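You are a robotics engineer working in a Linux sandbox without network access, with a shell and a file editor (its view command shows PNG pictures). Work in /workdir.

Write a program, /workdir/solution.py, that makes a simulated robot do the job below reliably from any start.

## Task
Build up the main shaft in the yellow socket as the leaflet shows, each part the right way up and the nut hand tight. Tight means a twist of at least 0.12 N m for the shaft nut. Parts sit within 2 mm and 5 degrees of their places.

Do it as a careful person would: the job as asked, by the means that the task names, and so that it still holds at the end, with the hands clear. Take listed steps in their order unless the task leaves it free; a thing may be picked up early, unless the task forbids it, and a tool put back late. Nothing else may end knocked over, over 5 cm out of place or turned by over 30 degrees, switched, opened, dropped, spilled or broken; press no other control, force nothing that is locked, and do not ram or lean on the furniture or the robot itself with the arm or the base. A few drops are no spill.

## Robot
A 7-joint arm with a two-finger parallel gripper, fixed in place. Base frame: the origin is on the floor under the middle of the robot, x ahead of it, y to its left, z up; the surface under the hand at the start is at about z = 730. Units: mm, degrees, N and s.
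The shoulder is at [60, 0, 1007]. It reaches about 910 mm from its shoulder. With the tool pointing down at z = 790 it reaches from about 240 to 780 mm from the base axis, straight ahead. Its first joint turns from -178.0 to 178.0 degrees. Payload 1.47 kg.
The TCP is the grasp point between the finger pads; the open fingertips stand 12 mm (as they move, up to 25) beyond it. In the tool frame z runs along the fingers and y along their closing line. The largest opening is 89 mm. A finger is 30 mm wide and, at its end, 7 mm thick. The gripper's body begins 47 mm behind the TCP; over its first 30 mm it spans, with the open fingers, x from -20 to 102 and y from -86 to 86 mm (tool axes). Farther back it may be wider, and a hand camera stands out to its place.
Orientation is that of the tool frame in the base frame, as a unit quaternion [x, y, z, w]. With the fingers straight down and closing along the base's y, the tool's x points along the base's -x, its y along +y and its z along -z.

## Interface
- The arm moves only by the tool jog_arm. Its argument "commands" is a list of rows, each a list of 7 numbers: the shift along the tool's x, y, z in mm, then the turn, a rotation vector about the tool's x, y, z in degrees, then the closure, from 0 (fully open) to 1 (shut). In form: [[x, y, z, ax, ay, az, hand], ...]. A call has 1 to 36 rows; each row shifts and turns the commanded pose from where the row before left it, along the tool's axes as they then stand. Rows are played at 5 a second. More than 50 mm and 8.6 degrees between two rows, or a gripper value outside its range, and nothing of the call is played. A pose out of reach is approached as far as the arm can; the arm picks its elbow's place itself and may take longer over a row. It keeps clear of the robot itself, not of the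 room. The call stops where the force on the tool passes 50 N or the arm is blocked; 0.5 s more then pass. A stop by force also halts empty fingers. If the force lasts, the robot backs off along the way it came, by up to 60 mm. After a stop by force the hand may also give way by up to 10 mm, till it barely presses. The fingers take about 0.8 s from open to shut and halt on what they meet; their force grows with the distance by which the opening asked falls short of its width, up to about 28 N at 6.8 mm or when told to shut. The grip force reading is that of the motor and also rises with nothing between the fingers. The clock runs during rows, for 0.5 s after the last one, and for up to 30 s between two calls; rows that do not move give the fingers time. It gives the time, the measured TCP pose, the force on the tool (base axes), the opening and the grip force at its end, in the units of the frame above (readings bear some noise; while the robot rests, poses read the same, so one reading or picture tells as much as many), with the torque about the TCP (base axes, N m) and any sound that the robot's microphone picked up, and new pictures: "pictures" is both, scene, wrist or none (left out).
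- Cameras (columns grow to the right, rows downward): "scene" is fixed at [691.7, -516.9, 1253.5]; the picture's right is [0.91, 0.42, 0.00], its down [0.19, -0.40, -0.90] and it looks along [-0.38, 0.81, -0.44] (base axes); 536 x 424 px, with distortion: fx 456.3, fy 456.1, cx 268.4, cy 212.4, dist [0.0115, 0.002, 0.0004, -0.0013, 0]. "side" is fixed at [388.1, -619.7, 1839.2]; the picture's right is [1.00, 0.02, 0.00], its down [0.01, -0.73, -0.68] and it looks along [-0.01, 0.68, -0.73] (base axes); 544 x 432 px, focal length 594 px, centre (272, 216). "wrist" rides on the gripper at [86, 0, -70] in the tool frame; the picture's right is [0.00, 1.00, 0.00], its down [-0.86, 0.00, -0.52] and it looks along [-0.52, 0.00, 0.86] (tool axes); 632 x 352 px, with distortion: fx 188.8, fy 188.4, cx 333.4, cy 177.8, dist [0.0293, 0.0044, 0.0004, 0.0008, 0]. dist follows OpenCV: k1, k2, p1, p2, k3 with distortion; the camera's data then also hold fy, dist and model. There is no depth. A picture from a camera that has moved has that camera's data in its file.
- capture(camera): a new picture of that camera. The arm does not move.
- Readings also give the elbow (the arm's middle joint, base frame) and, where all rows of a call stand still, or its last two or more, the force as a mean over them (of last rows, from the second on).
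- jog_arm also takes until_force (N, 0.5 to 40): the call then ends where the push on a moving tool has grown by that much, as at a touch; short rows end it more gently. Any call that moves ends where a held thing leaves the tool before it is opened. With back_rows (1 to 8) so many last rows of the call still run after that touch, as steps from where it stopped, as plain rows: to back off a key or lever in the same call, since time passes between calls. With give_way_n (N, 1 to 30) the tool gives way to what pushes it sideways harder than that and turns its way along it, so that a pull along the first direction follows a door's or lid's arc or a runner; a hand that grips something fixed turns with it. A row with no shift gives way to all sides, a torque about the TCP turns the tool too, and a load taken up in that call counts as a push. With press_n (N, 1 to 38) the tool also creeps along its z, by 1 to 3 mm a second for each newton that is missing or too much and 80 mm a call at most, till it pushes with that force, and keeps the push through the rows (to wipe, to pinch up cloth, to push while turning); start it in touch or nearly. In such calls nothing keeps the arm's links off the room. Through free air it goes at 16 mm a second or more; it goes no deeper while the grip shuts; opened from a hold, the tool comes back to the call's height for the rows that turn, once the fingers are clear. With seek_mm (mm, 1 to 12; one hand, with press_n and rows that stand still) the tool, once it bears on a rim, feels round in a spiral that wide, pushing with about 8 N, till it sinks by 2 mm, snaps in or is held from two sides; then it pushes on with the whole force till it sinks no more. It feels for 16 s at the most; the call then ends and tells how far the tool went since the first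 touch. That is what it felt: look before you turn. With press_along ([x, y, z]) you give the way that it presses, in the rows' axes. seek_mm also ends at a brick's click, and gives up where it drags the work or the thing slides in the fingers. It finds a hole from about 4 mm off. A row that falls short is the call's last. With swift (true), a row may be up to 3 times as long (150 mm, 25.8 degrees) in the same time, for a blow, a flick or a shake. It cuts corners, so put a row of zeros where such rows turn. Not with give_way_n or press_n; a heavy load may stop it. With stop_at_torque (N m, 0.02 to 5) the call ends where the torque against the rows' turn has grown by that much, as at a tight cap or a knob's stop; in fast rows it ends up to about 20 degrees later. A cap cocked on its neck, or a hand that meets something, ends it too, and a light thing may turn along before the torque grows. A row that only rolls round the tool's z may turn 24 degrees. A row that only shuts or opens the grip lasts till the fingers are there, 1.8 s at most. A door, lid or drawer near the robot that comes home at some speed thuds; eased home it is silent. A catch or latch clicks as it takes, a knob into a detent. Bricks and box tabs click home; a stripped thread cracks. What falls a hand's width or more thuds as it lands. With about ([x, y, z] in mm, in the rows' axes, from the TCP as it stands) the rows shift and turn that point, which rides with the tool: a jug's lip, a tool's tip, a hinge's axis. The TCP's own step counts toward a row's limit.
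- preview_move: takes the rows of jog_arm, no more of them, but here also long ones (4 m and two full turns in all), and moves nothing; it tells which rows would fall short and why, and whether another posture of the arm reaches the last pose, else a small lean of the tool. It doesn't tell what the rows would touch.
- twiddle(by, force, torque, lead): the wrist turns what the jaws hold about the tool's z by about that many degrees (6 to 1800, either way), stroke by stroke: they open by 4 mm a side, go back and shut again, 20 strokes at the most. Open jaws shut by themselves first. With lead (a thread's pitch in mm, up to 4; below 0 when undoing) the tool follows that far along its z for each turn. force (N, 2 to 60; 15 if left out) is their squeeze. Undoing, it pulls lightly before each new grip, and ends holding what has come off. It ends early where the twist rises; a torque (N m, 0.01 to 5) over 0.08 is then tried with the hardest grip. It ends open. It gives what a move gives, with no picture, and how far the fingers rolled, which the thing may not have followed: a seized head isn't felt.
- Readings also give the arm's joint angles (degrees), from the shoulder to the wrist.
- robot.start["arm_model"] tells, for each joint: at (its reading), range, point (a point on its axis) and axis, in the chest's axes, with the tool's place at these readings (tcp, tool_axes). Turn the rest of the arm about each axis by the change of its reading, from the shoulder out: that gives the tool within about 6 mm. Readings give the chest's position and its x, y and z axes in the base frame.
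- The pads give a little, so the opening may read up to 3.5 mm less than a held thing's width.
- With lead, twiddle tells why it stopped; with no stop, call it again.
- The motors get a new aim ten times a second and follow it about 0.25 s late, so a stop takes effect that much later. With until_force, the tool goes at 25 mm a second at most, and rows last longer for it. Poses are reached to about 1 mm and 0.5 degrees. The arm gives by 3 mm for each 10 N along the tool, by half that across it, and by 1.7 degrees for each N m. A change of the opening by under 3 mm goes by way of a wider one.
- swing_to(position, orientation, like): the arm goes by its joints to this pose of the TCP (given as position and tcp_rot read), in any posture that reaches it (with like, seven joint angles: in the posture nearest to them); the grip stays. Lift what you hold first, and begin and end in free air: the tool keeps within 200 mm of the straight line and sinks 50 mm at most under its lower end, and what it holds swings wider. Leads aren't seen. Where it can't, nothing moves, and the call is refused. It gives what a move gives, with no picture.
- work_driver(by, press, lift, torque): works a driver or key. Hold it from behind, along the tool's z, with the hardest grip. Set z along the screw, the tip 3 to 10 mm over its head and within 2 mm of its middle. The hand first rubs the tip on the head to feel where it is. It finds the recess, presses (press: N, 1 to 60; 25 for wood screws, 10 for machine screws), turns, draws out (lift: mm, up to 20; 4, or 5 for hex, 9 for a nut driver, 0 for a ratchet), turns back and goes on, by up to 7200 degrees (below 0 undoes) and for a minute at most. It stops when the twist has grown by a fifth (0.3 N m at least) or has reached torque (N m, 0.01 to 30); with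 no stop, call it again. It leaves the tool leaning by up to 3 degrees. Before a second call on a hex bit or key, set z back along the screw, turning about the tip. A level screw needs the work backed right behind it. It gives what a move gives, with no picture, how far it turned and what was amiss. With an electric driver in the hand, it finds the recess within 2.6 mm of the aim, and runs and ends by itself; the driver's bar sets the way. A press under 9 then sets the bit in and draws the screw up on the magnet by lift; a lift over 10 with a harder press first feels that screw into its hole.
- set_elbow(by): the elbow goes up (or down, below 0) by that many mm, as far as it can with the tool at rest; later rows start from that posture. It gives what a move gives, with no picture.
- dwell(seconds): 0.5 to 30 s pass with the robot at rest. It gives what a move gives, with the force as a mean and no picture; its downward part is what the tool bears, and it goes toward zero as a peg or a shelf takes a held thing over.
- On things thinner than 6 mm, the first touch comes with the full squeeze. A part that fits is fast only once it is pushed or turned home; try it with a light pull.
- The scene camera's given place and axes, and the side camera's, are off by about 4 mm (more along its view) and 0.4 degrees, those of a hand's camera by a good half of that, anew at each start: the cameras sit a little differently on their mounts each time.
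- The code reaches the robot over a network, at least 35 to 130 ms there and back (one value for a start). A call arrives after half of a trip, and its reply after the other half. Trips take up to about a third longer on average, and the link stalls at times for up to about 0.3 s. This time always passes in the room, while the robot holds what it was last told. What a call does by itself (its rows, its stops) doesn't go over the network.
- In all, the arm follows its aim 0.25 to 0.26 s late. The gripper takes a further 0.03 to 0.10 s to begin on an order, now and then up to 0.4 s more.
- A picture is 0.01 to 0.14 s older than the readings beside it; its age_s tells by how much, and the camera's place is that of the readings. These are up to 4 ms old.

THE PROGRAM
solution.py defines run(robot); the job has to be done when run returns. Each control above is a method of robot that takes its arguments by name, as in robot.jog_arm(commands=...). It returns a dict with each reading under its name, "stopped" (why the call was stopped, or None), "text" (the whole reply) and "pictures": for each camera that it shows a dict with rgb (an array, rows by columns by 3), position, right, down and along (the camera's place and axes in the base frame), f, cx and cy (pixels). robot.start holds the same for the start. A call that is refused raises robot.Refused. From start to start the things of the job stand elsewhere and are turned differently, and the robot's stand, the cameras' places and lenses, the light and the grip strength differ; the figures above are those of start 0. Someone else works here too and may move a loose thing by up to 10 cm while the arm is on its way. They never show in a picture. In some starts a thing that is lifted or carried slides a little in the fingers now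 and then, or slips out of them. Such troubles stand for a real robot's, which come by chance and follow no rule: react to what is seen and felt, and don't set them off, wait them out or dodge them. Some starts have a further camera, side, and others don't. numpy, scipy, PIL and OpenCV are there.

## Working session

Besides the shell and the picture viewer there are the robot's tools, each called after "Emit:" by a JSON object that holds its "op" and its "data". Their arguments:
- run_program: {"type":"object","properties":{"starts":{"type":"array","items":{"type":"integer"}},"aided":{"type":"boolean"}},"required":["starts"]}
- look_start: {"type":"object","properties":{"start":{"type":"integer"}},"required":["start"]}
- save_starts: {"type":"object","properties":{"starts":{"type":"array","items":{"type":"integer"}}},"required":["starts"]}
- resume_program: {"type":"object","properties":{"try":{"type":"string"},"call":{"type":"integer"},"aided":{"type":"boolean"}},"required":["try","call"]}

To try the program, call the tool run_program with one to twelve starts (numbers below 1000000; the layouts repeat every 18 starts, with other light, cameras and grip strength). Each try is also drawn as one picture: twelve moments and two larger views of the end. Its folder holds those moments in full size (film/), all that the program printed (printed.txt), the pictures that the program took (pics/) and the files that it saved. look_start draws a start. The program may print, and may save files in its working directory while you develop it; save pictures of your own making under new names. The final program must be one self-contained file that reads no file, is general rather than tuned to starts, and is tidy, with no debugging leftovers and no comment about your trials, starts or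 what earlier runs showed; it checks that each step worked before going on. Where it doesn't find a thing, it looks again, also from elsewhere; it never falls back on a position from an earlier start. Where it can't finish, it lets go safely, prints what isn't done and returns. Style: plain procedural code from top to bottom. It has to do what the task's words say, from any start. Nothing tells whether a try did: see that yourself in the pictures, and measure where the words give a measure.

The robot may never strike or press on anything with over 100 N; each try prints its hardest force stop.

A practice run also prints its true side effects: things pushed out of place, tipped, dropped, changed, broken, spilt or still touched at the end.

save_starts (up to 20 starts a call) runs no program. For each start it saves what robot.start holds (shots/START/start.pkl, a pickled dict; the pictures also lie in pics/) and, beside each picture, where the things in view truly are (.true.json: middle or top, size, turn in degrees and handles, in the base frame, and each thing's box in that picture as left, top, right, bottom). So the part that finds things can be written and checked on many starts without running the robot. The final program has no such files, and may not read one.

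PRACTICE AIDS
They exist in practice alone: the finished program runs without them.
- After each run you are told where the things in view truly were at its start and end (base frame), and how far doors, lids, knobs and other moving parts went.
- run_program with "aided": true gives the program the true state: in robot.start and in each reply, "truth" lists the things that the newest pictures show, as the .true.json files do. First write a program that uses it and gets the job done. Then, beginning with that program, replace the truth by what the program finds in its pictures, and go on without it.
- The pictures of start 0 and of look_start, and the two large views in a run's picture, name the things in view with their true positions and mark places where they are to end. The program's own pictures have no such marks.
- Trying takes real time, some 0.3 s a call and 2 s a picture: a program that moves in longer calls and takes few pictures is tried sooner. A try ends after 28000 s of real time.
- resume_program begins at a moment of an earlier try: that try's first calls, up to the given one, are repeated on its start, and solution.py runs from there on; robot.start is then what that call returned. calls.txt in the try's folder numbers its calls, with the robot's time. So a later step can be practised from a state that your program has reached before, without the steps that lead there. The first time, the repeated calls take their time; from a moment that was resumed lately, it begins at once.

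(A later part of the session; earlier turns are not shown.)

```bash
cd /workdir && ls && ls runs | tail -30 && cat src/a_base.py
```

```text
build.py
dev
pics
runs
shots
solution.py
src
src_v1
start0
016_start12
016_start3
016_start6
017_start1
017_start10
017_start11
017_start13
017_start14
017_start17
017_start2
017_start4
017_start5
017_start7
017_start8
017_start9
018_start7
019_start12
019_start6
019_start7
020_start10
020_start14
020_start17
020_start4
021_start22
022_start0
022_start10
022_start13
022_start14
022_start17
022_start2
"""Build up the main shaft in the yellow socket, in the order of the leaflet."""
from types import SimpleNamespace

import cv2
import numpy as np
from scipy import ndimage
from scipy.optimize import least_squares, linear_sum_assignment
from scipy.spatial.transform import Rotation
from z_debug import *

# Lengths are in mm and angles in degrees. Heights count from the bench top.
BENCH_GUESS = 730.0
SHAFT_TOP = 184.0
SHAFT_RADIUS = 10.0
THREAD_START = 177.5            # where the nut's underside comes to rest before it is turned
PITCH = 1.5
HAND_TIGHT = 0.25               # N m
PLATE = (55.0, 50.0)            # half length and half depth of the yellow plate
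PLATE_TOP = 8.0
RACK_TOP = 5.0
SCREWS = np.array([[44.0, 39.0], [44.0, -39.0], [-44.0, 39.0], [-44.0, -39.0]])
SCREW_HEIGHT = 9.0
OVER_SHAFT = SHAFT_TOP + 45.0   # a TCP height at which hand and part clear the shaft
OVER_ALL = 310.0                # and one at which they clear the leaflet too
HIGH_REACH = 660.0              # from the shoulder, with the hand at those heights
LEAFLET = (420.0, 300.0)
LEAFLET_LEAN = 30.0
FULL_GAP = 88.8
LOOK_BACK = 85.0                # from how far before the grip a part is looked at
WRIST = (76.0, 247.0)           # from the wrist's centre to the TCP, across and along the tool
WRIST_REACH = 649.0
PALM = 47.0
CAMERA = np.array([86.0, 0.0, -70.0])
FREE_ROWS = 198                 # the fingers never reach above this row of a wrist picture
WRIST_RANGE = 160.0
UP = np.array([0.0, 0.0, 1.0])


class GiveUp(Exception):
    """The job cannot be finished."""


# ---------------------------------------------------------------- moving the arm

def turn(axis, angle):
    return Rotation.from_euler(axis, angle, degrees=True).as_matrix()


def wrap(angle):
    return (angle + 180.0) % 360.0 - 180.0


def angle_between(axes, other):
    return np.degrees(np.arccos(np.clip(((axes * other).sum() - 1.0) / 2.0, -1.0, 1.0)))


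def hand_axes(heading, lean=0.0):
    """Fingers down, the camera looking along `heading`; `lean` points the fingers that way."""
    return turn('z', heading) @ turn('y', 180.0 - lean)


def heading_of(axes):
    return np.degrees(np.arctan2(-axes[0, 1], axes[1, 1]))


def lean_of(axes):
    return np.degrees(np.arctan2(-axes[2, 0], -axes[2, 2]))


def bearing(st, point):
    return np.degrees(np.arctan2(point[1] - st.shoulder[1], point[0] - st.shoulder[0]))


def fingertip(gap):
    """How far the fingertips stand beyond the TCP: the fingers swing on 55 mm links."""
    return np.sqrt(55.0 ** 2 - (gap / 2 - 9.0) ** 2) - 30.0


def at_height(st, point, height):
    return np.array([point[0], point[1], st.bench + height])


def take_readings(st, reply, restart=False):
    """Keep the readings, and keep our copy of the commanded pose in step with them."""
    st.reply = reply
    st.pos = np.array(reply['position'], float)
    st.axes = Rotation.from_quat(reply['tcp_rot']).as_matrix()
    st.gap = reply['finger_gap']
    if restart:
        st.aim, st.aim_axes = st.pos.copy(), st.axes
        return
    twist = Rotation.from_matrix(st.axes @ st.aim_axes.T).as_rotvec()
    astray = np.linalg.norm(st.pos - st.aim) > 8.0 or np.linalg.norm(twist) > 0.06
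    share = 1.0 if astray or reply['stopped'] else 0.2
    st.aim = st.aim + share * (st.pos - st.aim)
    st.aim_axes = Rotation.from_rotvec(share * twist).as_matrix() @ st.aim_axes


def play(st, rows, end=None, **options):
    """Play rows; True if they all ran. `end` is the pose that they lead to."""
    for first in range(0, len(rows), 36):
        last = first + 36 >= len(rows)
        chosen = options if last else {k: v for k, v in options.items() if k != 'pictures'}
        reply = st.robot.jog_arm(commands=rows[first:first + 36], **chosen)
        if reply['stopped']:
            break
    if end is not None:
        st.aim, st.aim_axes = end
    take_readings(st, reply)
    return not reply['stopped']


def rows_through(st, poses, step, twist_step):
    """Rows that lead through (position, axes) poses in straight lines."""
    pos, axes, rows = st.aim, st.aim_axes, []
    for goal, goal_axes in poses:
        twist = Rotation.from_matrix(axes.T @ goal_axes).as_rotvec(degrees=True)
        count = int(np.ceil(max(np.linalg.norm(goal - pos) / step, np.linalg.norm(twist) / twist_step) - 1e-6))
        for _ in range(count):
            rows.append([*(axes.T @ (goal - pos) / count).tolist(), *(twist / count).tolist(), st.closure])
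            axes = axes @ Rotation.from_rotvec(twist / count, degrees=True).as_matrix()
        pos = goal
    return rows or [[0.0] * 6 + [st.closure]]


def move(st, poses, step=45.0, rest=0, **options):
    """Go through the poses; True if the hand got to the last."""
    rows = rows_through(st, poses, step, 8.4) + [[0.0] * 6 + [st.closure]] * rest
    pos, axes = poses[-1]
    return (play(st, rows, (pos, axes), **options) and np.linalg.norm(st.pos - pos) < 8.0
            and angle_between(st.axes, axes) < 4.0)


def within_reach(st, poses):
    reply = st.robot.preview_move(commands=rows_through(st, poses, 1000.0, 90.0))
    note('  preview', reply['text'])
    return 'would fall short' not in reply


def feel_way(st, goal):
    """Go gently to `goal` or to whatever is in the way; gives how far short of it the hand stops."""
    short, gap = np.inf, st.gap
    while not move(st, [(goal, st.aim_axes)], step=4.0, rest=1, until_force=4.0) and abs(st.gap - gap) < 6.0:
        before, short = short, np.linalg.norm(st.pos - goal)
        if short < 2.0 or short > before - 1.0:
            break
    return np.linalg.norm(st.pos - goal)


def shift(st, by, **options):
    return move(st, [(st.aim + by, st.aim_axes)], **options)


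def set_gap(st, gap):
    """Choose the opening for the rows to come."""
    st.closure = float(np.clip(1.0 - gap / FULL_GAP, 0.0, 1.0))


def work_fingers(st, gap, **options):
    set_gap(st, gap)
    return play(st, [[0.0] * 6 + [st.closure]] * 2, **options)


def raise_elbow(st):
    """The elbow wanders sideways as the hand goes about; bring it back up."""
    if abs(st.reply['joint angles'][2]) > 25.0:
        take_readings(st, st.robot.set_elbow(by=300.0))


def wrist_angle(st, point, heading):
    """The angle that the last joint will have with the hand over `point` at this heading."""
    carried = wrap(bearing(st, point) - bearing(st, st.aim))
    return wrap(st.reply['joint angles'][6] + carried - heading + heading_of(st.aim_axes))


def way_to(st, point, heading, lean=0.0, start=None):
    """Poses that lead straight to `point`, rolling the way round that the last joint allows."""
    start = st.aim if start is None else start
    start_heading, start_lean = heading_of(st.aim_axes), lean_of(st.aim_axes)
    carried = wrap(bearing(st, point) - bearing(st, st.aim))
    roll = st.reply['joint angles'][6] + carried - wrist_angle(st, point, heading)
    shares = np.linspace(0.0, 1.0, int(abs(roll) // 60) + 2)[1:]
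    return [(start + s * (point - start),
             hand_axes(start_heading + s * roll, start_lean + s * (lean - start_lean))) for s in shares]


def way_out(st, pos, axes):
    """From a pose among the things on the bench: back along the tool's z, then up to travel."""
    rise = max(st.bench + OVER_SHAFT + max(abs(lean_of(axes)) - 30.0, 0.0) - pos[2], 0.0)
    back = pos - min(rise / -axes[2, 2], 120.0) * axes[:, 2]
    return [(back, axes), (np.array([back[0], back[1], pos[2] + rise]), axes)]


def travel(st, point, axes):
    """Poses that take the hand up, across in front of the leaflet, and down to this pose."""
    def in_front(p):
        return p - st.frame[:, 1] * max((p - st.socket) @ st.frame[:, 1] - 100.0, 0.0)

    out, into = way_out(st, st.aim, st.aim_axes), way_out(st, point, axes)[::-1]
    start, end = in_front(out[-1][0]), in_front(into[0][0])
    across = way_to(st, end, heading_of(axes), lean_of(axes), start)
    return out + [(start, st.aim_axes)] + across + into + [(point, axes)]


def approach(st, pos, axes, gap=None, **options):
    """Back out, open to `gap` and travel to a pose; True if the hand got there."""
    out = way_out(st, st.aim, st.aim_axes)
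    if out[-1][0][2] > st.aim[2] + 15.0:
        move(st, out)
    if gap:
        set_gap(st, gap)
    raise_elbow(st)
    there = move(st, travel(st, pos, axes), rest=1, **options)
    note(*(() if there else ('  approach failed', st.pos - pos, st.reply['text'])))
    return there


# ---------------------------------------------------------------- pictures

def calibrated(picture, mount=np.zeros(6)):
    """A picture with its camera's pose, corrected by the error of its mount."""
    left, _, right = np.linalg.svd([picture['right'], picture['down'], picture['along']])
    axes = left @ right
    return SimpleNamespace(
        raw=picture, rgb=np.asarray(picture['rgb'], np.float32),
        pos=np.asarray(picture['position']) + mount[:3] @ axes,
        axes=Rotation.from_rotvec(mount[3:], degrees=True).as_matrix().T @ axes,
        focal=np.array([picture['f'], picture.get('fy', picture['f'])]),
        centre=np.array([picture['cx'], picture['cy']]),
        dist=np.asarray(picture.get('dist', np.zeros(5))))


def wrist_view(st, fresh=False):
    """The wrist picture of the last reply, or a new one."""
    pictures = {} if fresh else st.reply.get('pictures', {})
    if 'wrist' not in pictures:
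        pictures = st.robot.capture(camera='wrist')['pictures']
    return calibrated(pictures['wrist'], st.mount)


def project(view, points):
    seen = (points - view.pos) @ view.axes.T
    depth = np.maximum(seen[..., 2], 1e-3)
    x, y = np.clip(seen[..., 0] / depth, -4, 4), np.clip(seen[..., 1] / depth, -4, 4)
    k1, k2, p1, p2, k3 = view.dist
    r2 = x * x + y * y
    radial = 1 + r2 * (k1 + r2 * (k2 + r2 * k3))
    bent = np.stack([x * radial + 2 * p1 * x * y + p2 * (r2 + 2 * x * x),
                     y * radial + 2 * p2 * x * y + p1 * (r2 + 2 * y * y)], -1)
    return bent * view.focal + view.centre


def sample(view, image, points, rows=None):
    """The image's values at a 2-D array of points in space, and which of them are in view."""
    pixels = project(view, points).astype(np.float32)
    u, v = pixels[..., 0], pixels[..., 1]
    seen = (u >= 0) & (u <= image.shape[1] - 1) & (v >= 0) & (v <= (rows or image.shape[0] - 1))
    return cv2.remap(image, u, v, cv2.INTER_LINEAR, borderMode=cv2.BORDER_REPLICATE), seen


def level_grid(centre, half, cell, axes=np.eye(3)):
    """A level grid of points round `centre`; columns run along the first axis."""
    a, b = np.meshgrid(np.arange(-half[0], half[0] + 1e-6, cell), np.arange(-half[1], half[1] + 1e-6, cell))
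    return centre + a[..., None] * axes[:, 0] + b[..., None] * axes[:, 1]


def tint(rgb):
    """Log ratios of blue to red and of blue to green, which shadows hardly change."""
    logs = np.log(rgb + 8.0)
    return logs[..., 2:] - logs[..., :2]


def disc(radius):
    return cv2.getStructuringElement(cv2.MORPH_ELLIPSE, (2 * radius + 1, 2 * radius + 1))


# ---------------------------------------------------------------- the socket and the camera's mount

def find_plate(view, centre, half, cell, angles):
    """The best match for a yellow plate on a blue mat: (score, centre, direction of its long side)."""
    def mean_over(image, grow):
        size = tuple(int((side + grow) / cell) * 2 + 1 for side in PLATE)
        return cv2.blur(image, size), size[0] * size[1]

    colour = cv2.GaussianBlur(tint(view.rgb), (0, 0), 0.7)
    yellow = (colour[..., 1] < -0.28) & (colour[..., 0] < colour[..., 1] + 0.15) & (colour[..., 0] > colour[..., 1] - 0.55)
    blue = (colour > 0.02).all(-1)
    marks = np.dstack([yellow, blue]).astype(np.float32)
    best = (-1.0, centre, 0.0)
    for angle in angles:
        grid = level_grid(centre, (half, half), cell, turn('z', angle))
        values, seen = sample(view, marks, grid)
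        (inside, _), (near, near_area), (wide, wide_area) = (mean_over(values * seen[..., None], g) for g in (0, 4, 20))
        around = (wide * wide_area - near * near_area) / (wide_area - near_area)
        score = (inside[..., 0] - around[..., 0]) * np.minimum(around[..., 1] * 2.0, 1.0)
        peak = np.unravel_index(score.argmax(), score.shape)
        if score[peak] > best[0]:
            best = (score[peak], grid[peak], angle)
    return best


def spot_socket(st):
    """Roughly find the socket: in the first pictures, else from higher up with the wrist camera."""
    centre = at_height(st, (350.0, 0.0), PLATE_TOP)
    pictures = list(st.robot.start['pictures'].values())
    for direction in (None, 45.0, 0.0, -45.0, 85.0):
        if direction is not None:
            point = at_height(st, st.shoulder + turn('z', direction)[:, 0] * 340.0, 400.0)
            move(st, way_to(st, point, direction - 180.0), rest=1, pictures='both')
            pictures = list(st.reply['pictures'].values())
        found = [find_plate(calibrated(p), centre, 700, 4.0, range(0, 90, 15)) for p in pictures]
        score, place, _ = max(found, key=lambda f: f[0])
        if score > 0.35:
            return place
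    raise GiveUp('the yellow socket was not found')


def find_screws(view, centre, angle):
    """The pixels of those of the plate's screws that show with yellow all round them."""
    found = {}
    for k, screw in enumerate(SCREWS):
        spot = centre + turn('z', angle) @ [*screw, 0.0]
        for reach in (9.0, 7.5, 6.5, 6.5):
            grid = level_grid(spot, (9, 9), 0.25)
            rgb, seen = sample(view, view.rgb, grid)
            yellow = rgb[..., :2].mean(-1) - rgb[..., 2]
            away = np.linalg.norm(grid - spot, axis=-1)
            plain = max(np.percentile(yellow, 70), 1.0)
            weight = np.clip(0.8 - yellow / plain, 0.0, 0.6) * (away < reach) * (yellow > -0.25 * plain) + 1e-9
            spot = (grid * weight[..., None]).sum((0, 1)) / weight.sum()
        rim = yellow[(away > 6.3) & (away < 7.3)]
        if seen.all() and rim.min() > 0.5 * plain and yellow[away < 2.5].mean() < 0.5 * plain:
            found[k] = project(view, spot)
    return found


def fit_mount(st, sightings, centre, angle, height_known):
    """Fit the camera's mount and the plate's pose to the screws seen; gives the misfit in pixels."""
    def misfit(x):
        screws = x[6:9] + np.c_[SCREWS, np.zeros(4)] @ turn('z', x[9]).T
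        out = [x[:3] * 0.03, x[3:6] * 0.1, [(x[8] - centre[2]) * (10.0 if height_known else 0.001)]]
        for picture, pixels in sightings:
            view = calibrated(picture, x[:6])
            out += [project(view, screws[k]) - pixel for k, pixel in pixels.items()]
        return np.concatenate(out)

    fit = least_squares(misfit, np.r_[st.mount, centre, angle], loss='soft_l1', f_scale=0.3)
    st.mount = fit.x[:6]
    return fit.x[6:9], fit.x[9], np.median(abs(fit.fun[7:]))


def measure_socket(st, rough):
    """See the plate from all sides and touch the shaft's tip: this gives the socket's place,
    the bench's height and the error of the wrist camera's mount."""
    set_gap(st, FULL_GAP)
    back = bearing(st, rough) - 180.0
    nearest = np.clip(wrist_angle(st, rough, heading_of(st.aim_axes)), -140.0, 140.0)
    side = 1.0 if nearest > 0 else -1.0
    rise = [(at_height(st, st.aim, max(OVER_ALL, st.aim[2] - st.bench)), st.aim_axes)]
    move(st, rise + way_to(st, at_height(st, rough, OVER_ALL), back - nearest))
    take_readings(st, st.robot.set_elbow(by=300.0))
    centre, angle, sightings = at_height(st, rough, SCREW_HEIGHT), None, []
    for roll, height, aside in ((140, OVER_ALL, 0), (140, OVER_SHAFT, 0), (50, OVER_SHAFT, 0), (0, OVER_SHAFT, 70),
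                                (-50, OVER_SHAFT, 0), (-140, OVER_SHAFT, 0), (-140, OVER_SHAFT, -60)):
        heading = back - side * roll
        point = at_height(st, centre - aside * hand_axes(heading)[:, 0], height)
        move(st, way_to(st, point, heading), rest=1, pictures='wrist')
        view = wrist_view(st)
        angles = angle + np.arange(-3.0, 4.0, 1.5) if sightings else np.arange(0.0, 180.0, 3.0)
        _, seen_at, seen_angle = find_plate(view, centre, 140, 1.0, angles)
        pixels = max(find_screws(view, seen_at, seen_angle), find_screws(view, centre, seen_angle), key=len)
        if len(pixels) >= 2:
            sightings.append((view.raw, pixels))
            centre, angle, _ = fit_mount(st, sightings, seen_at, seen_angle, False)
            st.bench = centre[2] - SCREW_HEIGHT
    if len(sightings) < 4:
        raise GiveUp('the socket could not be measured')

    set_gap(st, 0.0)
    move(st, [(at_height(st, centre, SHAFT_TOP + fingertip(0.0) + 24.0), st.aim_axes)], rest=4)
    if shift(st, -44.0 * UP, step=2.0, until_force=3.0):
        raise GiveUp('no shaft was felt in the socket')
    st.bench = st.pos[2] - fingertip(0.0) - SHAFT_TOP
    shift(st, 22.0 * UP)
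    centre, angle, misfit = fit_mount(st, sightings, at_height(st, centre, SCREW_HEIGHT), angle, True)
    if misfit > 0.5:
        raise GiveUp('the wrist camera could not be calibrated')
    st.socket = at_height(st, centre, 0.0)
    st.frame = turn('z', angle)                  # x to the right along the bench, y away from the robot
    if st.frame[:, 1] @ (st.socket - st.shoulder) < 0:
        st.frame = turn('z', angle + 180.0)


def begin(robot):
    """What the program knows. `done` counts the parts in place; `doubts` and `blocked` list the
    sightings and the hand poses that came to nothing."""
    st = SimpleNamespace(robot=robot, bench=BENCH_GUESS, mount=np.zeros(6), closure=0.0, leaflet=None,
                         items=[], held=None, done=0, doubts=[], blocked=[],
                         shoulder=np.array(robot.start['arm_model']['point'][0]) + robot.start['chest position'])
    take_readings(st, robot.start, restart=True)
    return st
```

```bash
cd /workdir && cat src/e_run.py
```

```text
from d_job import *
# ---------------------------------------------------------------- looking closely

def examine(st, part, spot):
    """Look at a spot closely from several sides; gives the part as it lies there, or None."""
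    probe = make_item(part, at_height(st, spot, support(st, spot) + part.height / 2), np.eye(3), 0.0)
    views = []
    for heading in bearing(st, spot) + np.array([-45.0, -135.0, 135.0, 45.0]):
        plan = plan_grip(st, probe, heading + np.arange(-40.0, 41.0, 20.0), back=65.0)
        if plan and plan.room > 8.0 and approach(st, plan.pos, plan.axes, FULL_GAP, pictures='wrist'):
            views.append(add_cues(st, wrist_view(st)))
    if not views:
        return None
    keep(st, 'examine', views, part=part.name, middle=spot)
    item = fit_any_way(st, part, spot, views)
    item = fit_any_way(st, part, item.middle, views)
    note('  examine', part.name, len(views), (item.middle - st.socket) @ st.frame, 'tilt', tilt_of(item.axes), item.score)
    if not part.sided and item.axes[2, 2] < 0:
        item.axes = item.axes @ turn('x', 180.0)
    return item if item.score > (0.4 if part is WASHER else 0.55) else None


def look_at_shaft(st, part):
    """The part as it lies round the shaft, seen from two sides, with whether it is in its seat."""
    seat = st.socket + (SEATS[st.done] + part.height / 2) * UP
    point = at_height(st, seat, np.clip(SEATS[st.done] + part.height + 75.0, SHAFT_TOP - PALM + 15.0, OVER_SHAFT))
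    heading = heading_of(st.aim_axes)
    approach(st, point, hand_axes(heading), FULL_GAP, pictures='wrist')
    views = [add_cues(st, wrist_view(st))]
    heading += np.copysign(150.0, wrist_angle(st, point, heading))
    move(st, way_to(st, point, heading), rest=1, pictures='wrist')
    views.append(add_cues(st, wrist_view(st)))
    keep(st, 'seat', views, part=part.name)
    play_room = max(part.bore - SHAFT_RADIUS, 0.0) // 1.5 * 1.5
    fits = [fit_part(part, seat + rise * UP, np.eye(3), views, play_room)
            for rise in np.arange(-1.5, SHAFT_TOP + 1.0 - SEATS[st.done], 1.5)]
    item = best_of(fits)
    home = best_of(fit_part(part, seat + rise * UP, np.eye(3), views, 0.0) for rise in (-1.5, 0.0, 1.5, 3.0))
    note('  seat', part.name, 'home', home.middle - seat, home.score, 'best', item.middle - seat, item.score)
    item = home if home.score > item.score - 0.06 else refine(item, views)
    item.on, item.seated = 'shaft', item is home
    return item


def search(st, part, fallen):
    """Find a part that is not where it was noted. One that has fallen may lie any way up."""
    for offset in ((0.0, 0.0, 0.0), (35.0, 25.0, 45.0)):
        survey(st, offset)
        if noted(st, part) and not fallen:
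            return noted(st, part)
        on_mat = [item.middle for item in st.items if item.on == 'bench' and (item.part is part or item.score < 0.7)]
        on_plates = [spot for spot in st.grid[::14, ::14].reshape(-1, 3)
                     if support(st, spot) and np.linalg.norm((spot - st.socket)[:2]) > 30.0]
        for spots in (on_mat, on_plates):
            fits = [fit_any_way(st, part, spot, views) for spot in spots for views in [best_views(st, st.views, spot)] if views]
            fits = [fit for fit in fits if all(np.linalg.norm((fit.middle - item.middle)[:2]) > 8.0 for item in st.items
                                               if item.part is not part and item.score > 0.7)]
            for fit in sorted(fits, key=lambda fit: -fit.score)[:2]:
                item = examine(st, part, fit.middle) if fit.score > 0.35 else None
                if item:
                    return item
    item = look_at_shaft(st, part)
    if fallen and item.score > 0.4:
        return item
    raise GiveUp(f'the {part.name} was not found')


# ---------------------------------------------------------------- taking and leaving a part

def still_there(st, item):
    """Match the part again in the picture at hand, and correct its place."""
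    view = add_cues(st, wrist_view(st))
    fit = fit_part(item.part, item.middle, item.axes, [view], 9.0)
    note('  look', item.part.name, (fit.middle - item.middle)[:2], fit.score, 'at', (fit.middle - st.socket) @ st.frame)
    keep(st, 'look', [view], part=item.part.name, middle=fit.middle)
    if fit.score < 0.6 * item.score:
        return False
    item.middle = fit.middle
    if item.part is NUT:
        item.flats = nut_flats(view, item)
    return True


def pick(st, item):
    """Grip the part where it lies; gives how it sits in the hand, or None if it is not there."""
    part = item.part
    for attempt in range(5):
        plan = plan_grip(st, item, grip_headings(item))
        if plan is None:
            raise GiveUp(f'the {part.name} lies where the hand cannot grip it')
        axes = plan.axes
        if approach(st, plan.pos - LOOK_BACK * axes[:, 2], axes, plan.gap, pictures='wrist'):
            if item.on != 'shaft' and not still_there(st, item):
                return None
            if abs(wrap(grip_headings(item) - heading_of(axes))).min() > 6.0:
                continue
            pos = grip_position(item, axes, plan.offset)
            move(st, [(pos - 36.0 * axes[:, 2], axes)], step=25.0, rest=1)
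            if feel_way(st, pos) < max(2.5, 0.3 * part.height):
                break
            note('  descent', st.pos - pos, st.reply['text'])
        st.blocked.append((plan.pos, axes))
    else:
        return None
    middle, part_axes = (item.middle - st.pos) @ st.axes * [1, 0, 1], st.axes.T @ item.axes
    work_fingers(st, 0.0)
    note('  grip', part.name, st.gap, 'err', (st.pos - pos) @ axes, 'F', st.reply['wrist_force'])
    if not -1.1 < st.gap - part.grip < (4.5 if part is NUT else 1.1):
        work_fingers(st, plan.gap)
        return None
    st.items = [other for other in st.items if np.linalg.norm((other.middle - item.middle)[:2]) > 20.0]
    st.held = SimpleNamespace(part=part, middle=middle, axes=part_axes, gap=st.gap,
                              level=wrap(lean_of(axes) - square_lean(item, heading_of(axes))))
    return st.held


def holding(st):
    """Whether the part is still between the pads."""
    if st.held and abs(st.gap - st.held.gap) > 6.0:
        note('  LOST', (st.pos - st.socket) @ st.frame, st.reply['text'])
        st.held = None
    return st.held is not None


def let_go(st):
    """Open just enough for the part to slide out straight, then wider."""
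    if holding(st):
        work_fingers(st, st.gap + 1.5)
        work_fingers(st, 2 * st.held.part.radius + 12.0)
    st.held = None


def set_down(st):
    """Leave the held part on a free spot of the mat; gives that spot, or None if it fell on the way."""
    held = st.held
    for attempt in range(4):
        pos, axes, drop = plan_set_down(st, held)
        note('  set down', (pos - st.socket) @ st.frame, heading_of(axes), lean_of(axes), 'level', held.level, 'drop', drop)
        there = approach(st, pos + 25.0 * UP, axes)
        if there:
            feel_way(st, pos - (0.0 if drop else 5.0) * UP)
        if not holding(st):
            return None
        if there:
            break
        st.blocked.append((pos, axes))
    let_go(st)
    return st.pos + axes @ (held.middle - 0.6 * held.part.radius * held.axes[:, 2])


# ---------------------------------------------------------------- putting it on the shaft

def over_shaft(st, axes, bottom):
    """Where the TCP is when the held part is round the shaft with its underside at this height."""
    return st.socket + (bottom + st.held.part.height / 2) * UP - axes @ st.held.middle


def held_bottom(st):
    return (st.pos + st.axes @ st.held.middle - st.socket)[2] - st.held.part.height / 2


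def carry(st):
    """Bring the held part upright over the shaft; True if it is there and still held."""
    heading = heading_of(st.aim_axes)
    roll = wrist_angle(st, st.socket, heading)
    axes = hand_axes(heading + roll - np.clip(roll, -130.0, 130.0), st.held.level)
    hover = over_shaft(st, axes, SHAFT_TOP + 14.0)
    move(st, low_way(st, st.held))
    for attempt in range(3):
        if not holding(st):
            return False
        poses = travel(st, at_height(st, hover, OVER_SHAFT), axes)
        if move(st, poses + [(hover, axes)], rest=1):
            return holding(st)
        note('  carry', st.pos, st.gap, st.reply['text'])
    return False


def lower(st, aside=0.0):
    """Lower the held part round the shaft, to its seat or till the palm nears the shaft's tip."""
    axes, lowest = st.aim_axes, SEATS[st.done] - 3.0
    if lean_of(axes) < 30.0:
        lowest = max(lowest, SHAFT_TOP - st.held.part.height / 2 + (st.held.middle[2] + PALM - 4.5) / axes[2, 2])
    goal = over_shaft(st, axes, lowest) + aside
    move(st, [(goal * [1, 1, 0] + st.aim[2] * UP, axes)], step=10.0, rest=1)
    feel_way(st, goal)
    note('  lower', st.held.part.name, 'bottom', held_bottom(st), 'goal', lowest, 'e', (st.pos + st.axes @ st.held.middle - st.socket)[:2], st.gap)
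    return held_bottom(st)


def thread_on(st):
    """Get the part over the shaft's tip, feeling round for the bore if it stands on the tip."""
    along, across = np.cross(st.aim_axes[:, 1], UP), st.aim_axes[:, 1]
    tries = [a * along + b * across for a, b in ((0, 0), (1.5, 0), (-1.5, 0), (0, 1.5), (0, -1.5), (3.5, 0), (-3.5, 0))]
    depths = []
    for aside in tries:
        depths.append(lower(st, aside))
        if not holding(st) or depths[-1] < SHAFT_TOP - 3.5:
            return True
        shift(st, (max(depths) + 5.0 - depths[-1]) * UP, step=10.0)
    if holding(st) and np.ptp(depths) > 3.5:     # it hangs lower in the fingers, and one try did go in
        shift(st, 8.0 * UP, step=10.0)
        return lower(st, tries[np.argmin(depths)]) < min(depths) + 1.5
    return not holding(st)


def centre_up(st):
    """A part with a wide bore falls unguided, so it must hang true over its seat."""
    for attempt in range(4):
        error = (st.pos + st.axes @ st.held.middle - st.socket) * [1, 1, 0]
        if st.held.part.bore < SHAFT_RADIUS + 2.0 or np.linalg.norm(error) < 0.4:
            break
        note('    centre', error[:2])
        shift(st, -error, rest=1)


def put_on(st, part):
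    """Bring one part into its seat, or the nut on to its thread."""
    item, fallen, regrips = noted(st, part), False, 0
    for attempt in range(12):
        item = item or search(st, part, fallen)
        on_shaft = item.on == 'shaft'
        if on_shaft and (item.seated or part is NUT):
            return
        regrips += on_shaft
        if regrips > 4:
            break
        if not pick(st, item):
            note('MISSED', part.name, st.gap)
            st.doubts.append((part, item.middle))
            item = look_at_shaft(st, part) if on_shaft else None
            continue
        fallen, item = True, None
        if on_shaft:
            note('REGRIP', part.name)
            shift(st, 3.0 * UP, step=5.0)
            lower(st)
        elif not (-36.0 < st.held.level < 36.0 and carry(st) and thread_on(st)):
            spot = set_down(st) if holding(st) else None
            item = None if spot is None else examine(st, part, spot)
            continue
        if holding(st):
            centre_up(st)
        let_go(st)
        if part is NUT:
            return
        item = look_at_shaft(st, part)
    raise GiveUp(f'the {part.name} could not be seated')


def twiddle(st, by):
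    reply = st.robot.twiddle(by=by, force=20, torque=HAND_TIGHT, lead=np.copysign(PITCH, by))
    take_readings(st, reply, restart=True)
    set_gap(st, st.gap)
    note('  twiddle', st.pos - st.socket, reply['text'])
    return reply


def tighten_nut(st):
    """Run the nut down from straight above till it is hand tight on the washer."""
    flats, bottom = heading_of(st.aim_axes) + np.arange(0.0, 360.0, 60.0), THREAD_START
    for attempt in range(3):
        heading = min(flats, key=lambda heading: abs(wrist_angle(st, st.socket, heading)))
        point = at_height(st, st.socket, bottom + 2.0 + fingertip(NUT.grip))
        approach(st, point + 16.0 * UP, hand_axes(heading), 2 * NUT.radius + 14.0)
        feel_way(st, point)
        tight = any('torque asked' in twiddle(st, 1000)['text'] for _ in range(4))
        nut = look_at_shaft(st, NUT)
        if tight and nut.seated:
            return
        bottom = min(nut.middle[2] - st.bench - NUT.height / 2, THREAD_START)
        flats = nut_flats(wrist_view(st), nut)
    raise GiveUp('the nut could not be tightened')


# ---------------------------------------------------------------- the job

def withdraw(st):
    """Leave nothing in the hand, and take the hand clear."""
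    try:
        if holding(st):
            set_down(st)
    except (GiveUp, st.robot.Refused):
        feel_way(st, at_height(st, st.aim, 0.0))
        let_go(st)
    move(st, way_out(st, st.aim, st.aim_axes))
    set_gap(st, FULL_GAP)
    shift(st, 30.0 * UP)


def run(robot):
    st = begin(robot)
    try:
        measure_socket(st, spot_socket(st))
        note('socket', st.socket, st.mount, st.frame[:, 1])
        survey(st)
        for part in ORDER:
            note('PART', st.done + 2, part.name, 'clock', st.reply['clock'])
            put_on(st, part)
            if part is NUT:
                tighten_nut(st)
            st.done += 1
        print('The main shaft is built up and its nut is hand tight.')
    except (GiveUp, robot.Refused) as reason:
        print(f'Stopped: {reason}. Not done:', '; '.join(part.name for part in ORDER[st.done:]))
    withdraw(st)
    note('END', st.reply['clock'])
```

```bash
cd /workdir && cat src/d_job.py; cat src/z_debug.py; cat build.py
```

```text
from c_survey import *
# ---------------------------------------------------------------- planning where the hand goes

def rim(centre, radius, axes=np.eye(3)):
    angles = np.arange(0.0, 2 * np.pi, 3.0 / radius)
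    return centre + radius * np.c_[np.cos(angles), np.sin(angles)] @ axes[:, :2].T


def obstacles(st, near, but=None):
    """Points on everything round `near` that the hand must keep clear of, except the item `but`."""
    drums = [(26.0, 30.0), (20.0, SEATS[0]), (7.0, SHAFT_TOP)] + [(SHAFT_RADIUS, h) for h in range(60, 165, 10)]
    drums += [(part.radius, seat + part.heights[part.radii == part.radius].max())
              for part, seat in zip(ORDER[:st.done], SEATS)]
    points = [rim(st.socket + height * UP, radius) for radius, height in drums]
    points += [rim(item.middle + item.part.height / 2 * UP, item.part.radius + 0.5) for item in st.items
               if but is None or np.linalg.norm((item.middle - but.middle)[:2]) > 20.0]
    plate = level_grid(st.socket + PLATE_TOP * UP, PLATE, 2.5, st.frame).reshape(-1, 3)
    points += [plate, st.racks, st.leaflet.points]
    for x in (st.mat[0, 0] - 45.0, st.mat[1, 0] + 45.0):      # the work places on either side
        points.append(st.socket + np.linspace([x, st.mat[0, 1], 200.0], [x, 350.0, 200.0], 100) @ st.frame.T)
    points = np.concatenate(points)
    return points[np.linalg.norm((points - near)[:, :2], axis=1) < 150.0 + points[:, 2] - st.bench]


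def wrist_centre(st, pos, axes):
    joint = pos - WRIST[1] * axes[:, 2]
    across = (st.shoulder - joint) - (st.shoulder - joint) @ axes[:, 2] * axes[:, 2]
    return joint + WRIST[0] * across / np.linalg.norm(across)


def clearance(st, points, pos, axes, grip, gap):
    """The room left to a hand that comes along its z to this pose and shuts from `gap` to `grip`.
    The hand is a set of boxes: (x from, x to, y from, y to, z to), the same on either side."""
    tip = fingertip(grip)
    boxes = np.array([(-16, 16, grip / 2, gap / 2 + 8, tip), (-16, 16, grip / 2, gap / 2 + 14, tip - 12),
                      (-16, 16, grip / 2, gap / 2 + 30, -12), (-16, 16, 14, 52 + 0.38 * gap, -35),
                      (-21, 28, -50, 50, -PALM), (-38, 38, -45, 45, -100), (-47, 47, -47, 47, -140),
                      (-56, 0, -18, 18, -82), (0, 109, -20, 20, -58)])
    local = (points - pos) @ axes
    x, y, z = local[(local[:, 2] < -5.0) | (abs(local[:, :2]) < (40.0, gap / 2 + 40.0)).all(1)].T[:, :, None]
    outside = np.stack([np.maximum(boxes[:, 0] - x, x - boxes[:, 1]),
                        np.maximum(boxes[:, 2] - abs(y), abs(y) - boxes[:, 3]), z - boxes[:, 4]])
    room = np.linalg.norm(np.maximum(outside, 0.0), axis=0) + np.minimum(outside.max(0), 0.0)
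    room[:, :2] *= 2.0                           # the fingertips are placed more exactly than the rest
    over_bench = pos[2] - st.bench + boxes[4:, :2] * axes[2, 0] + boxes[4:, 4:] * axes[2, 2]
    wrist = wrist_centre(st, pos, axes)
    round_wrist = min(np.linalg.norm(points - wrist, axis=1).min(initial=200.0), wrist[2] - st.bench) - 60.0
    return min(room.min(initial=100.0), over_bench.min(), round_wrist)


def arm_room(st, pos, axes):
    """The reach that the arm has to spare at a pose and on the way to it; none where it was stopped before."""
    if abs(wrist_angle(st, pos, heading_of(axes))) > WRIST_RANGE or any(
            np.linalg.norm(pos - p) < 20.0 and angle_between(axes, a) < 16.0 for p, a in st.blocked):
        return -np.inf
    return WRIST_REACH - max(np.linalg.norm(wrist_centre(st, p, axes) - st.shoulder)
                             for p in (pos, way_out(st, pos, axes)[-1][0]))


def square_lean(item, heading):
    """The lean at which a hand at this heading points down along the part's own axis."""
    up = item.axes[:, 2]
    return np.degrees(np.arctan2(-up @ turn('z', heading)[:, 0], up[2]))


def grip_position(item, axes, offset):
    """Where the TCP goes so that the pads cover the part's widest band with their lowest corner
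    clear of what it lies on. The part comes to lie `offset` off the middle of the pads."""
    part = item.part
    band = part.heights[part.radii == part.radius].mean()
    centre = item.middle + (band - part.height / 2) * item.axes[:, 2]
    lift = {'post': -5.0, 'shaft': min(1.5, band - 4.5), 'bench': 1.5 if part.height > 8.0 else -0.3}[item.on]
    corner = max(item.middle[2] - underside(part, item.axes) + lift, centre[2] - 16.0)
    lean = np.radians(lean_of(axes))
    inset = min(max(centre[2] - corner, 4.0) / np.tan(2.0 * abs(lean) + 1e-6), 15.0 * np.cos(lean))
    aside = offset + np.sign(lean) * (15.0 * np.cos(lean) - inset)
    tip = np.array([centre[0], centre[1], corner + 15.0 * abs(np.sin(lean))]) + aside * np.cross(axes[:, 1], UP)
    return tip - fingertip(part.grip) * axes[:, 2]


def grip_headings(item):
    """The headings at which the closing line can cross the part squarely."""
    if 8.0 < tilt_of(item.axes) < 172.0:
        return np.degrees(np.arctan2(item.axes[1, 2], item.axes[0, 2])) + np.array([0.0, 180.0])
    return np.arange(0.0, 360.0, 10.0) if item.flats is None else item.flats


def plan_grip(st, item, headings, back=0.0):
    """The plainest grip that leaves the hand room, that the arm can take, and that lets it turn
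    a fallen part upright. With `back`, the hand is to stop that far short of the grip."""
    points = obstacles(st, item.middle, item)
    leans = (0, 9, -9, 18, -18, 27, -27, 35, -35) + (() if back else (42, -45, -55))
    choices = [(0.25 * abs(lean) + 0.3 * abs(offset) + 0.5 * (11.0 - wider), lean, offset, wider) for lean in leans
               for offset in ((0, 6, -6) if abs(lean) < 20 else (0,)) for wider in (11.0, 6.0)]
    best = None
    for cost, lean, offset, wider in sorted(choices):
        if best and best.merit > 12.0 - cost:
            break
        for heading in headings:
            axes = hand_axes(heading, lean)
            pos = grip_position(item, axes, offset) - back * axes[:, 2]
            gap = FULL_GAP if back else 2 * item.part.radius + wider
            room = arm_room(st, pos, axes)
            if room > -3.0:
                room = min(room, clearance(st, points, pos, axes, item.part.grip, gap))
            askew = 0.0 if back else max(abs(wrap(lean - square_lean(item, heading))) - 42.0, 0.0)
            merit = (min(3.0 * room - 8.0, room, 11.0 + 0.03 * room) - cost - 0.5 * askew
                     - 0.005 * abs(wrist_angle(st, pos, heading)))
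            if room > -3.0 and (best is None or merit > best.merit) and (
                    abs(lean) < 30 or within_reach(st, travel(st, pos, axes))):
                best = SimpleNamespace(merit=merit, room=room, pos=pos, axes=axes, offset=offset, gap=gap)
    note('  plan', best and (round(best.merit), round(best.room), round(heading_of(best.axes)), round(lean_of(best.axes)), best.offset, best.gap))
    return best


def free_spots(st, room):
    """Places on the mat in front of the leaflet with this much room all round."""
    spots = st.grid[::10, ::10][st.floor[::10, ::10]] * [1, 1, 0] + st.bench * UP
    local = (spots - st.socket) @ st.frame
    spots = spots[(local[:, :2] > st.mat[0] + 70.0).all(1) & (local[:, :2] < (st.mat[1, 0] - 70.0, 60.0)).all(1)]
    return [spot for spot in spots
            if np.linalg.norm((obstacles(st, spot) - spot)[:, :2], axis=1).min(initial=200.0) > room]


def plan_set_down(st, held):
    """A pose that leaves the held part on a free spot as near upright as the hand can turn it, so
    that it stands or topples the right way up; failing that, as it lay. Gives (position, axes, drop)."""
    spots = [spot for room in (75.0, 55.0, 40.0) for spot in sorted(
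        free_spots(st, room), key=lambda spot: np.linalg.norm(spot - st.socket + 110.0 * st.frame[:, 1]))[:24:3]]
    leans = [lean for lean in np.r_[held.level, -62.0:63.0:6.2] if abs(lean) < 63.0 and abs(wrap(lean - held.level)) < 78.0]
    for lean in sorted(leans, key=lambda lean: abs(wrap(lean - held.level)))[:4] + [lean_of(st.aim_axes)]:
        for drop in (0.0, 12.0, 24.0, 36.0):
            for spot in spots:
                points = obstacles(st, spot)
                for heading in heading_of(st.aim_axes) + np.array([0, 30, -30, 60, -60, 90, -90, 120, -120, 150, -150, 180]):
                    axes = hand_axes(heading, lean)
                    pos = spot + (underside(held.part, axes @ held.axes) + drop) * UP - axes @ held.middle
                    if (arm_room(st, pos, axes) > 10.0 and clearance(st, points, pos, axes, held.gap, held.gap + 20.0) > 7.0
                            and within_reach(st, travel(st, pos, axes))):
                        return pos, axes, drop
    raise GiveUp('there is no free place to set a part down')


def low_way(st, held):
    """Poses that keep the held part just above the other things up to a free spot near the shaft."""
    axes = st.aim_axes
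    start = st.aim + 42.0 * axes[:, 2] / axes[2, 2]
    spots = [spot + (start[2] - st.bench) * UP for spot in free_spots(st, held.part.radius + 15.0)]
    spots.sort(key=lambda spot: np.linalg.norm(spot - start) + 3.0 * np.linalg.norm((spot - st.socket)[:2]))
    for spot in spots[:40:2]:
        if all(clearance(st, obstacles(st, p), p, axes, 0.0, held.gap) > 12.0 and arm_room(st, p, axes) > 0.0
               for p in np.linspace(start, spot, 16)[1:]):
            return [(start, axes), (spot, axes)]
    return [(start, axes)]
import numpy as np
import pickle
LOG = []


def note(*words):
    def short(w):
        if isinstance(w, (np.ndarray, float, np.floating)):
            return np.round(w, 2).tolist() if np.ndim(w) else round(float(w), 2)
        if isinstance(w, dict):
            return {k: short(v) for k, v in w.items()}
        if isinstance(w, str) and w.startswith('clock:'):
            return ' / '.join(l for l in w.split('\n') if not l.startswith(('position', 'tcp_rot', 'elbow', 'chest', 'gripper_f', 'joints allow', 'mean f')))
        return w
    if words:
        print(*[short(w) for w in words], file=open('log.txt', 'a'), flush=True)
        if str(words[0]).strip() in ('LOST', 'approach failed', 'descent', 'examine', 'set down', 'carry', 'REGRIP', 'MISSED', 'END'):
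            print(' '.join(str(short(w)) for w in words)[:110])


def keep(st, name, views=None, **more):
    pickle.dump(dict(views=[v.raw for v in (views or st.views)], socket=st.socket, frame=st.frame, mount=st.mount, bench=st.bench,
                     pos=st.pos, axes=st.axes, done=st.done, items=[(i.part.name, i.middle) for i in st.items], **more),
                open(f'{len(LOG):03d}_{name}.pkl', 'wb'))
    LOG.append(name)
import re,sys,ast
final='final' in sys.argv
import glob
src=''
for f in sorted(glob.glob('/workdir/src/[a-z]_*.py')):
    if final and 'z_debug' in f: continue
    t=open(f).read()
    t=re.sub(r'^from [a-z]_\w+ import \*\n','',t,flags=re.M)
    src+=t.rstrip('\n')+'\n\n\n'
src=src.rstrip('\n')+'\n'
if final:
    tree=ast.parse(src); drop=set()
    for n in ast.walk(tree):
        if isinstance(n,ast.FunctionDef) and n.name in('note','keep'): drop|=set(range(n.lineno,n.end_lineno+1))
        if isinstance(n,ast.Expr) and isinstance(n.value,ast.Call) and getattr(n.value.func,'id','') in('note','keep'): drop|=set(range(n.lineno,n.end_lineno+1))
    src=''.join(l for k,l in enumerate(src.splitlines(True),1) if k not in drop)
    src=re.sub(r'\n{4,}','\n\n\n',src)
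for a in sys.argv[1:]:
    if a.endswith('.py'): src+='\n\n'+open(a).read()
ast.parse(src)
open('/workdir/solution.py','w').write(src)
print(len(src.splitlines()),'lines')
```

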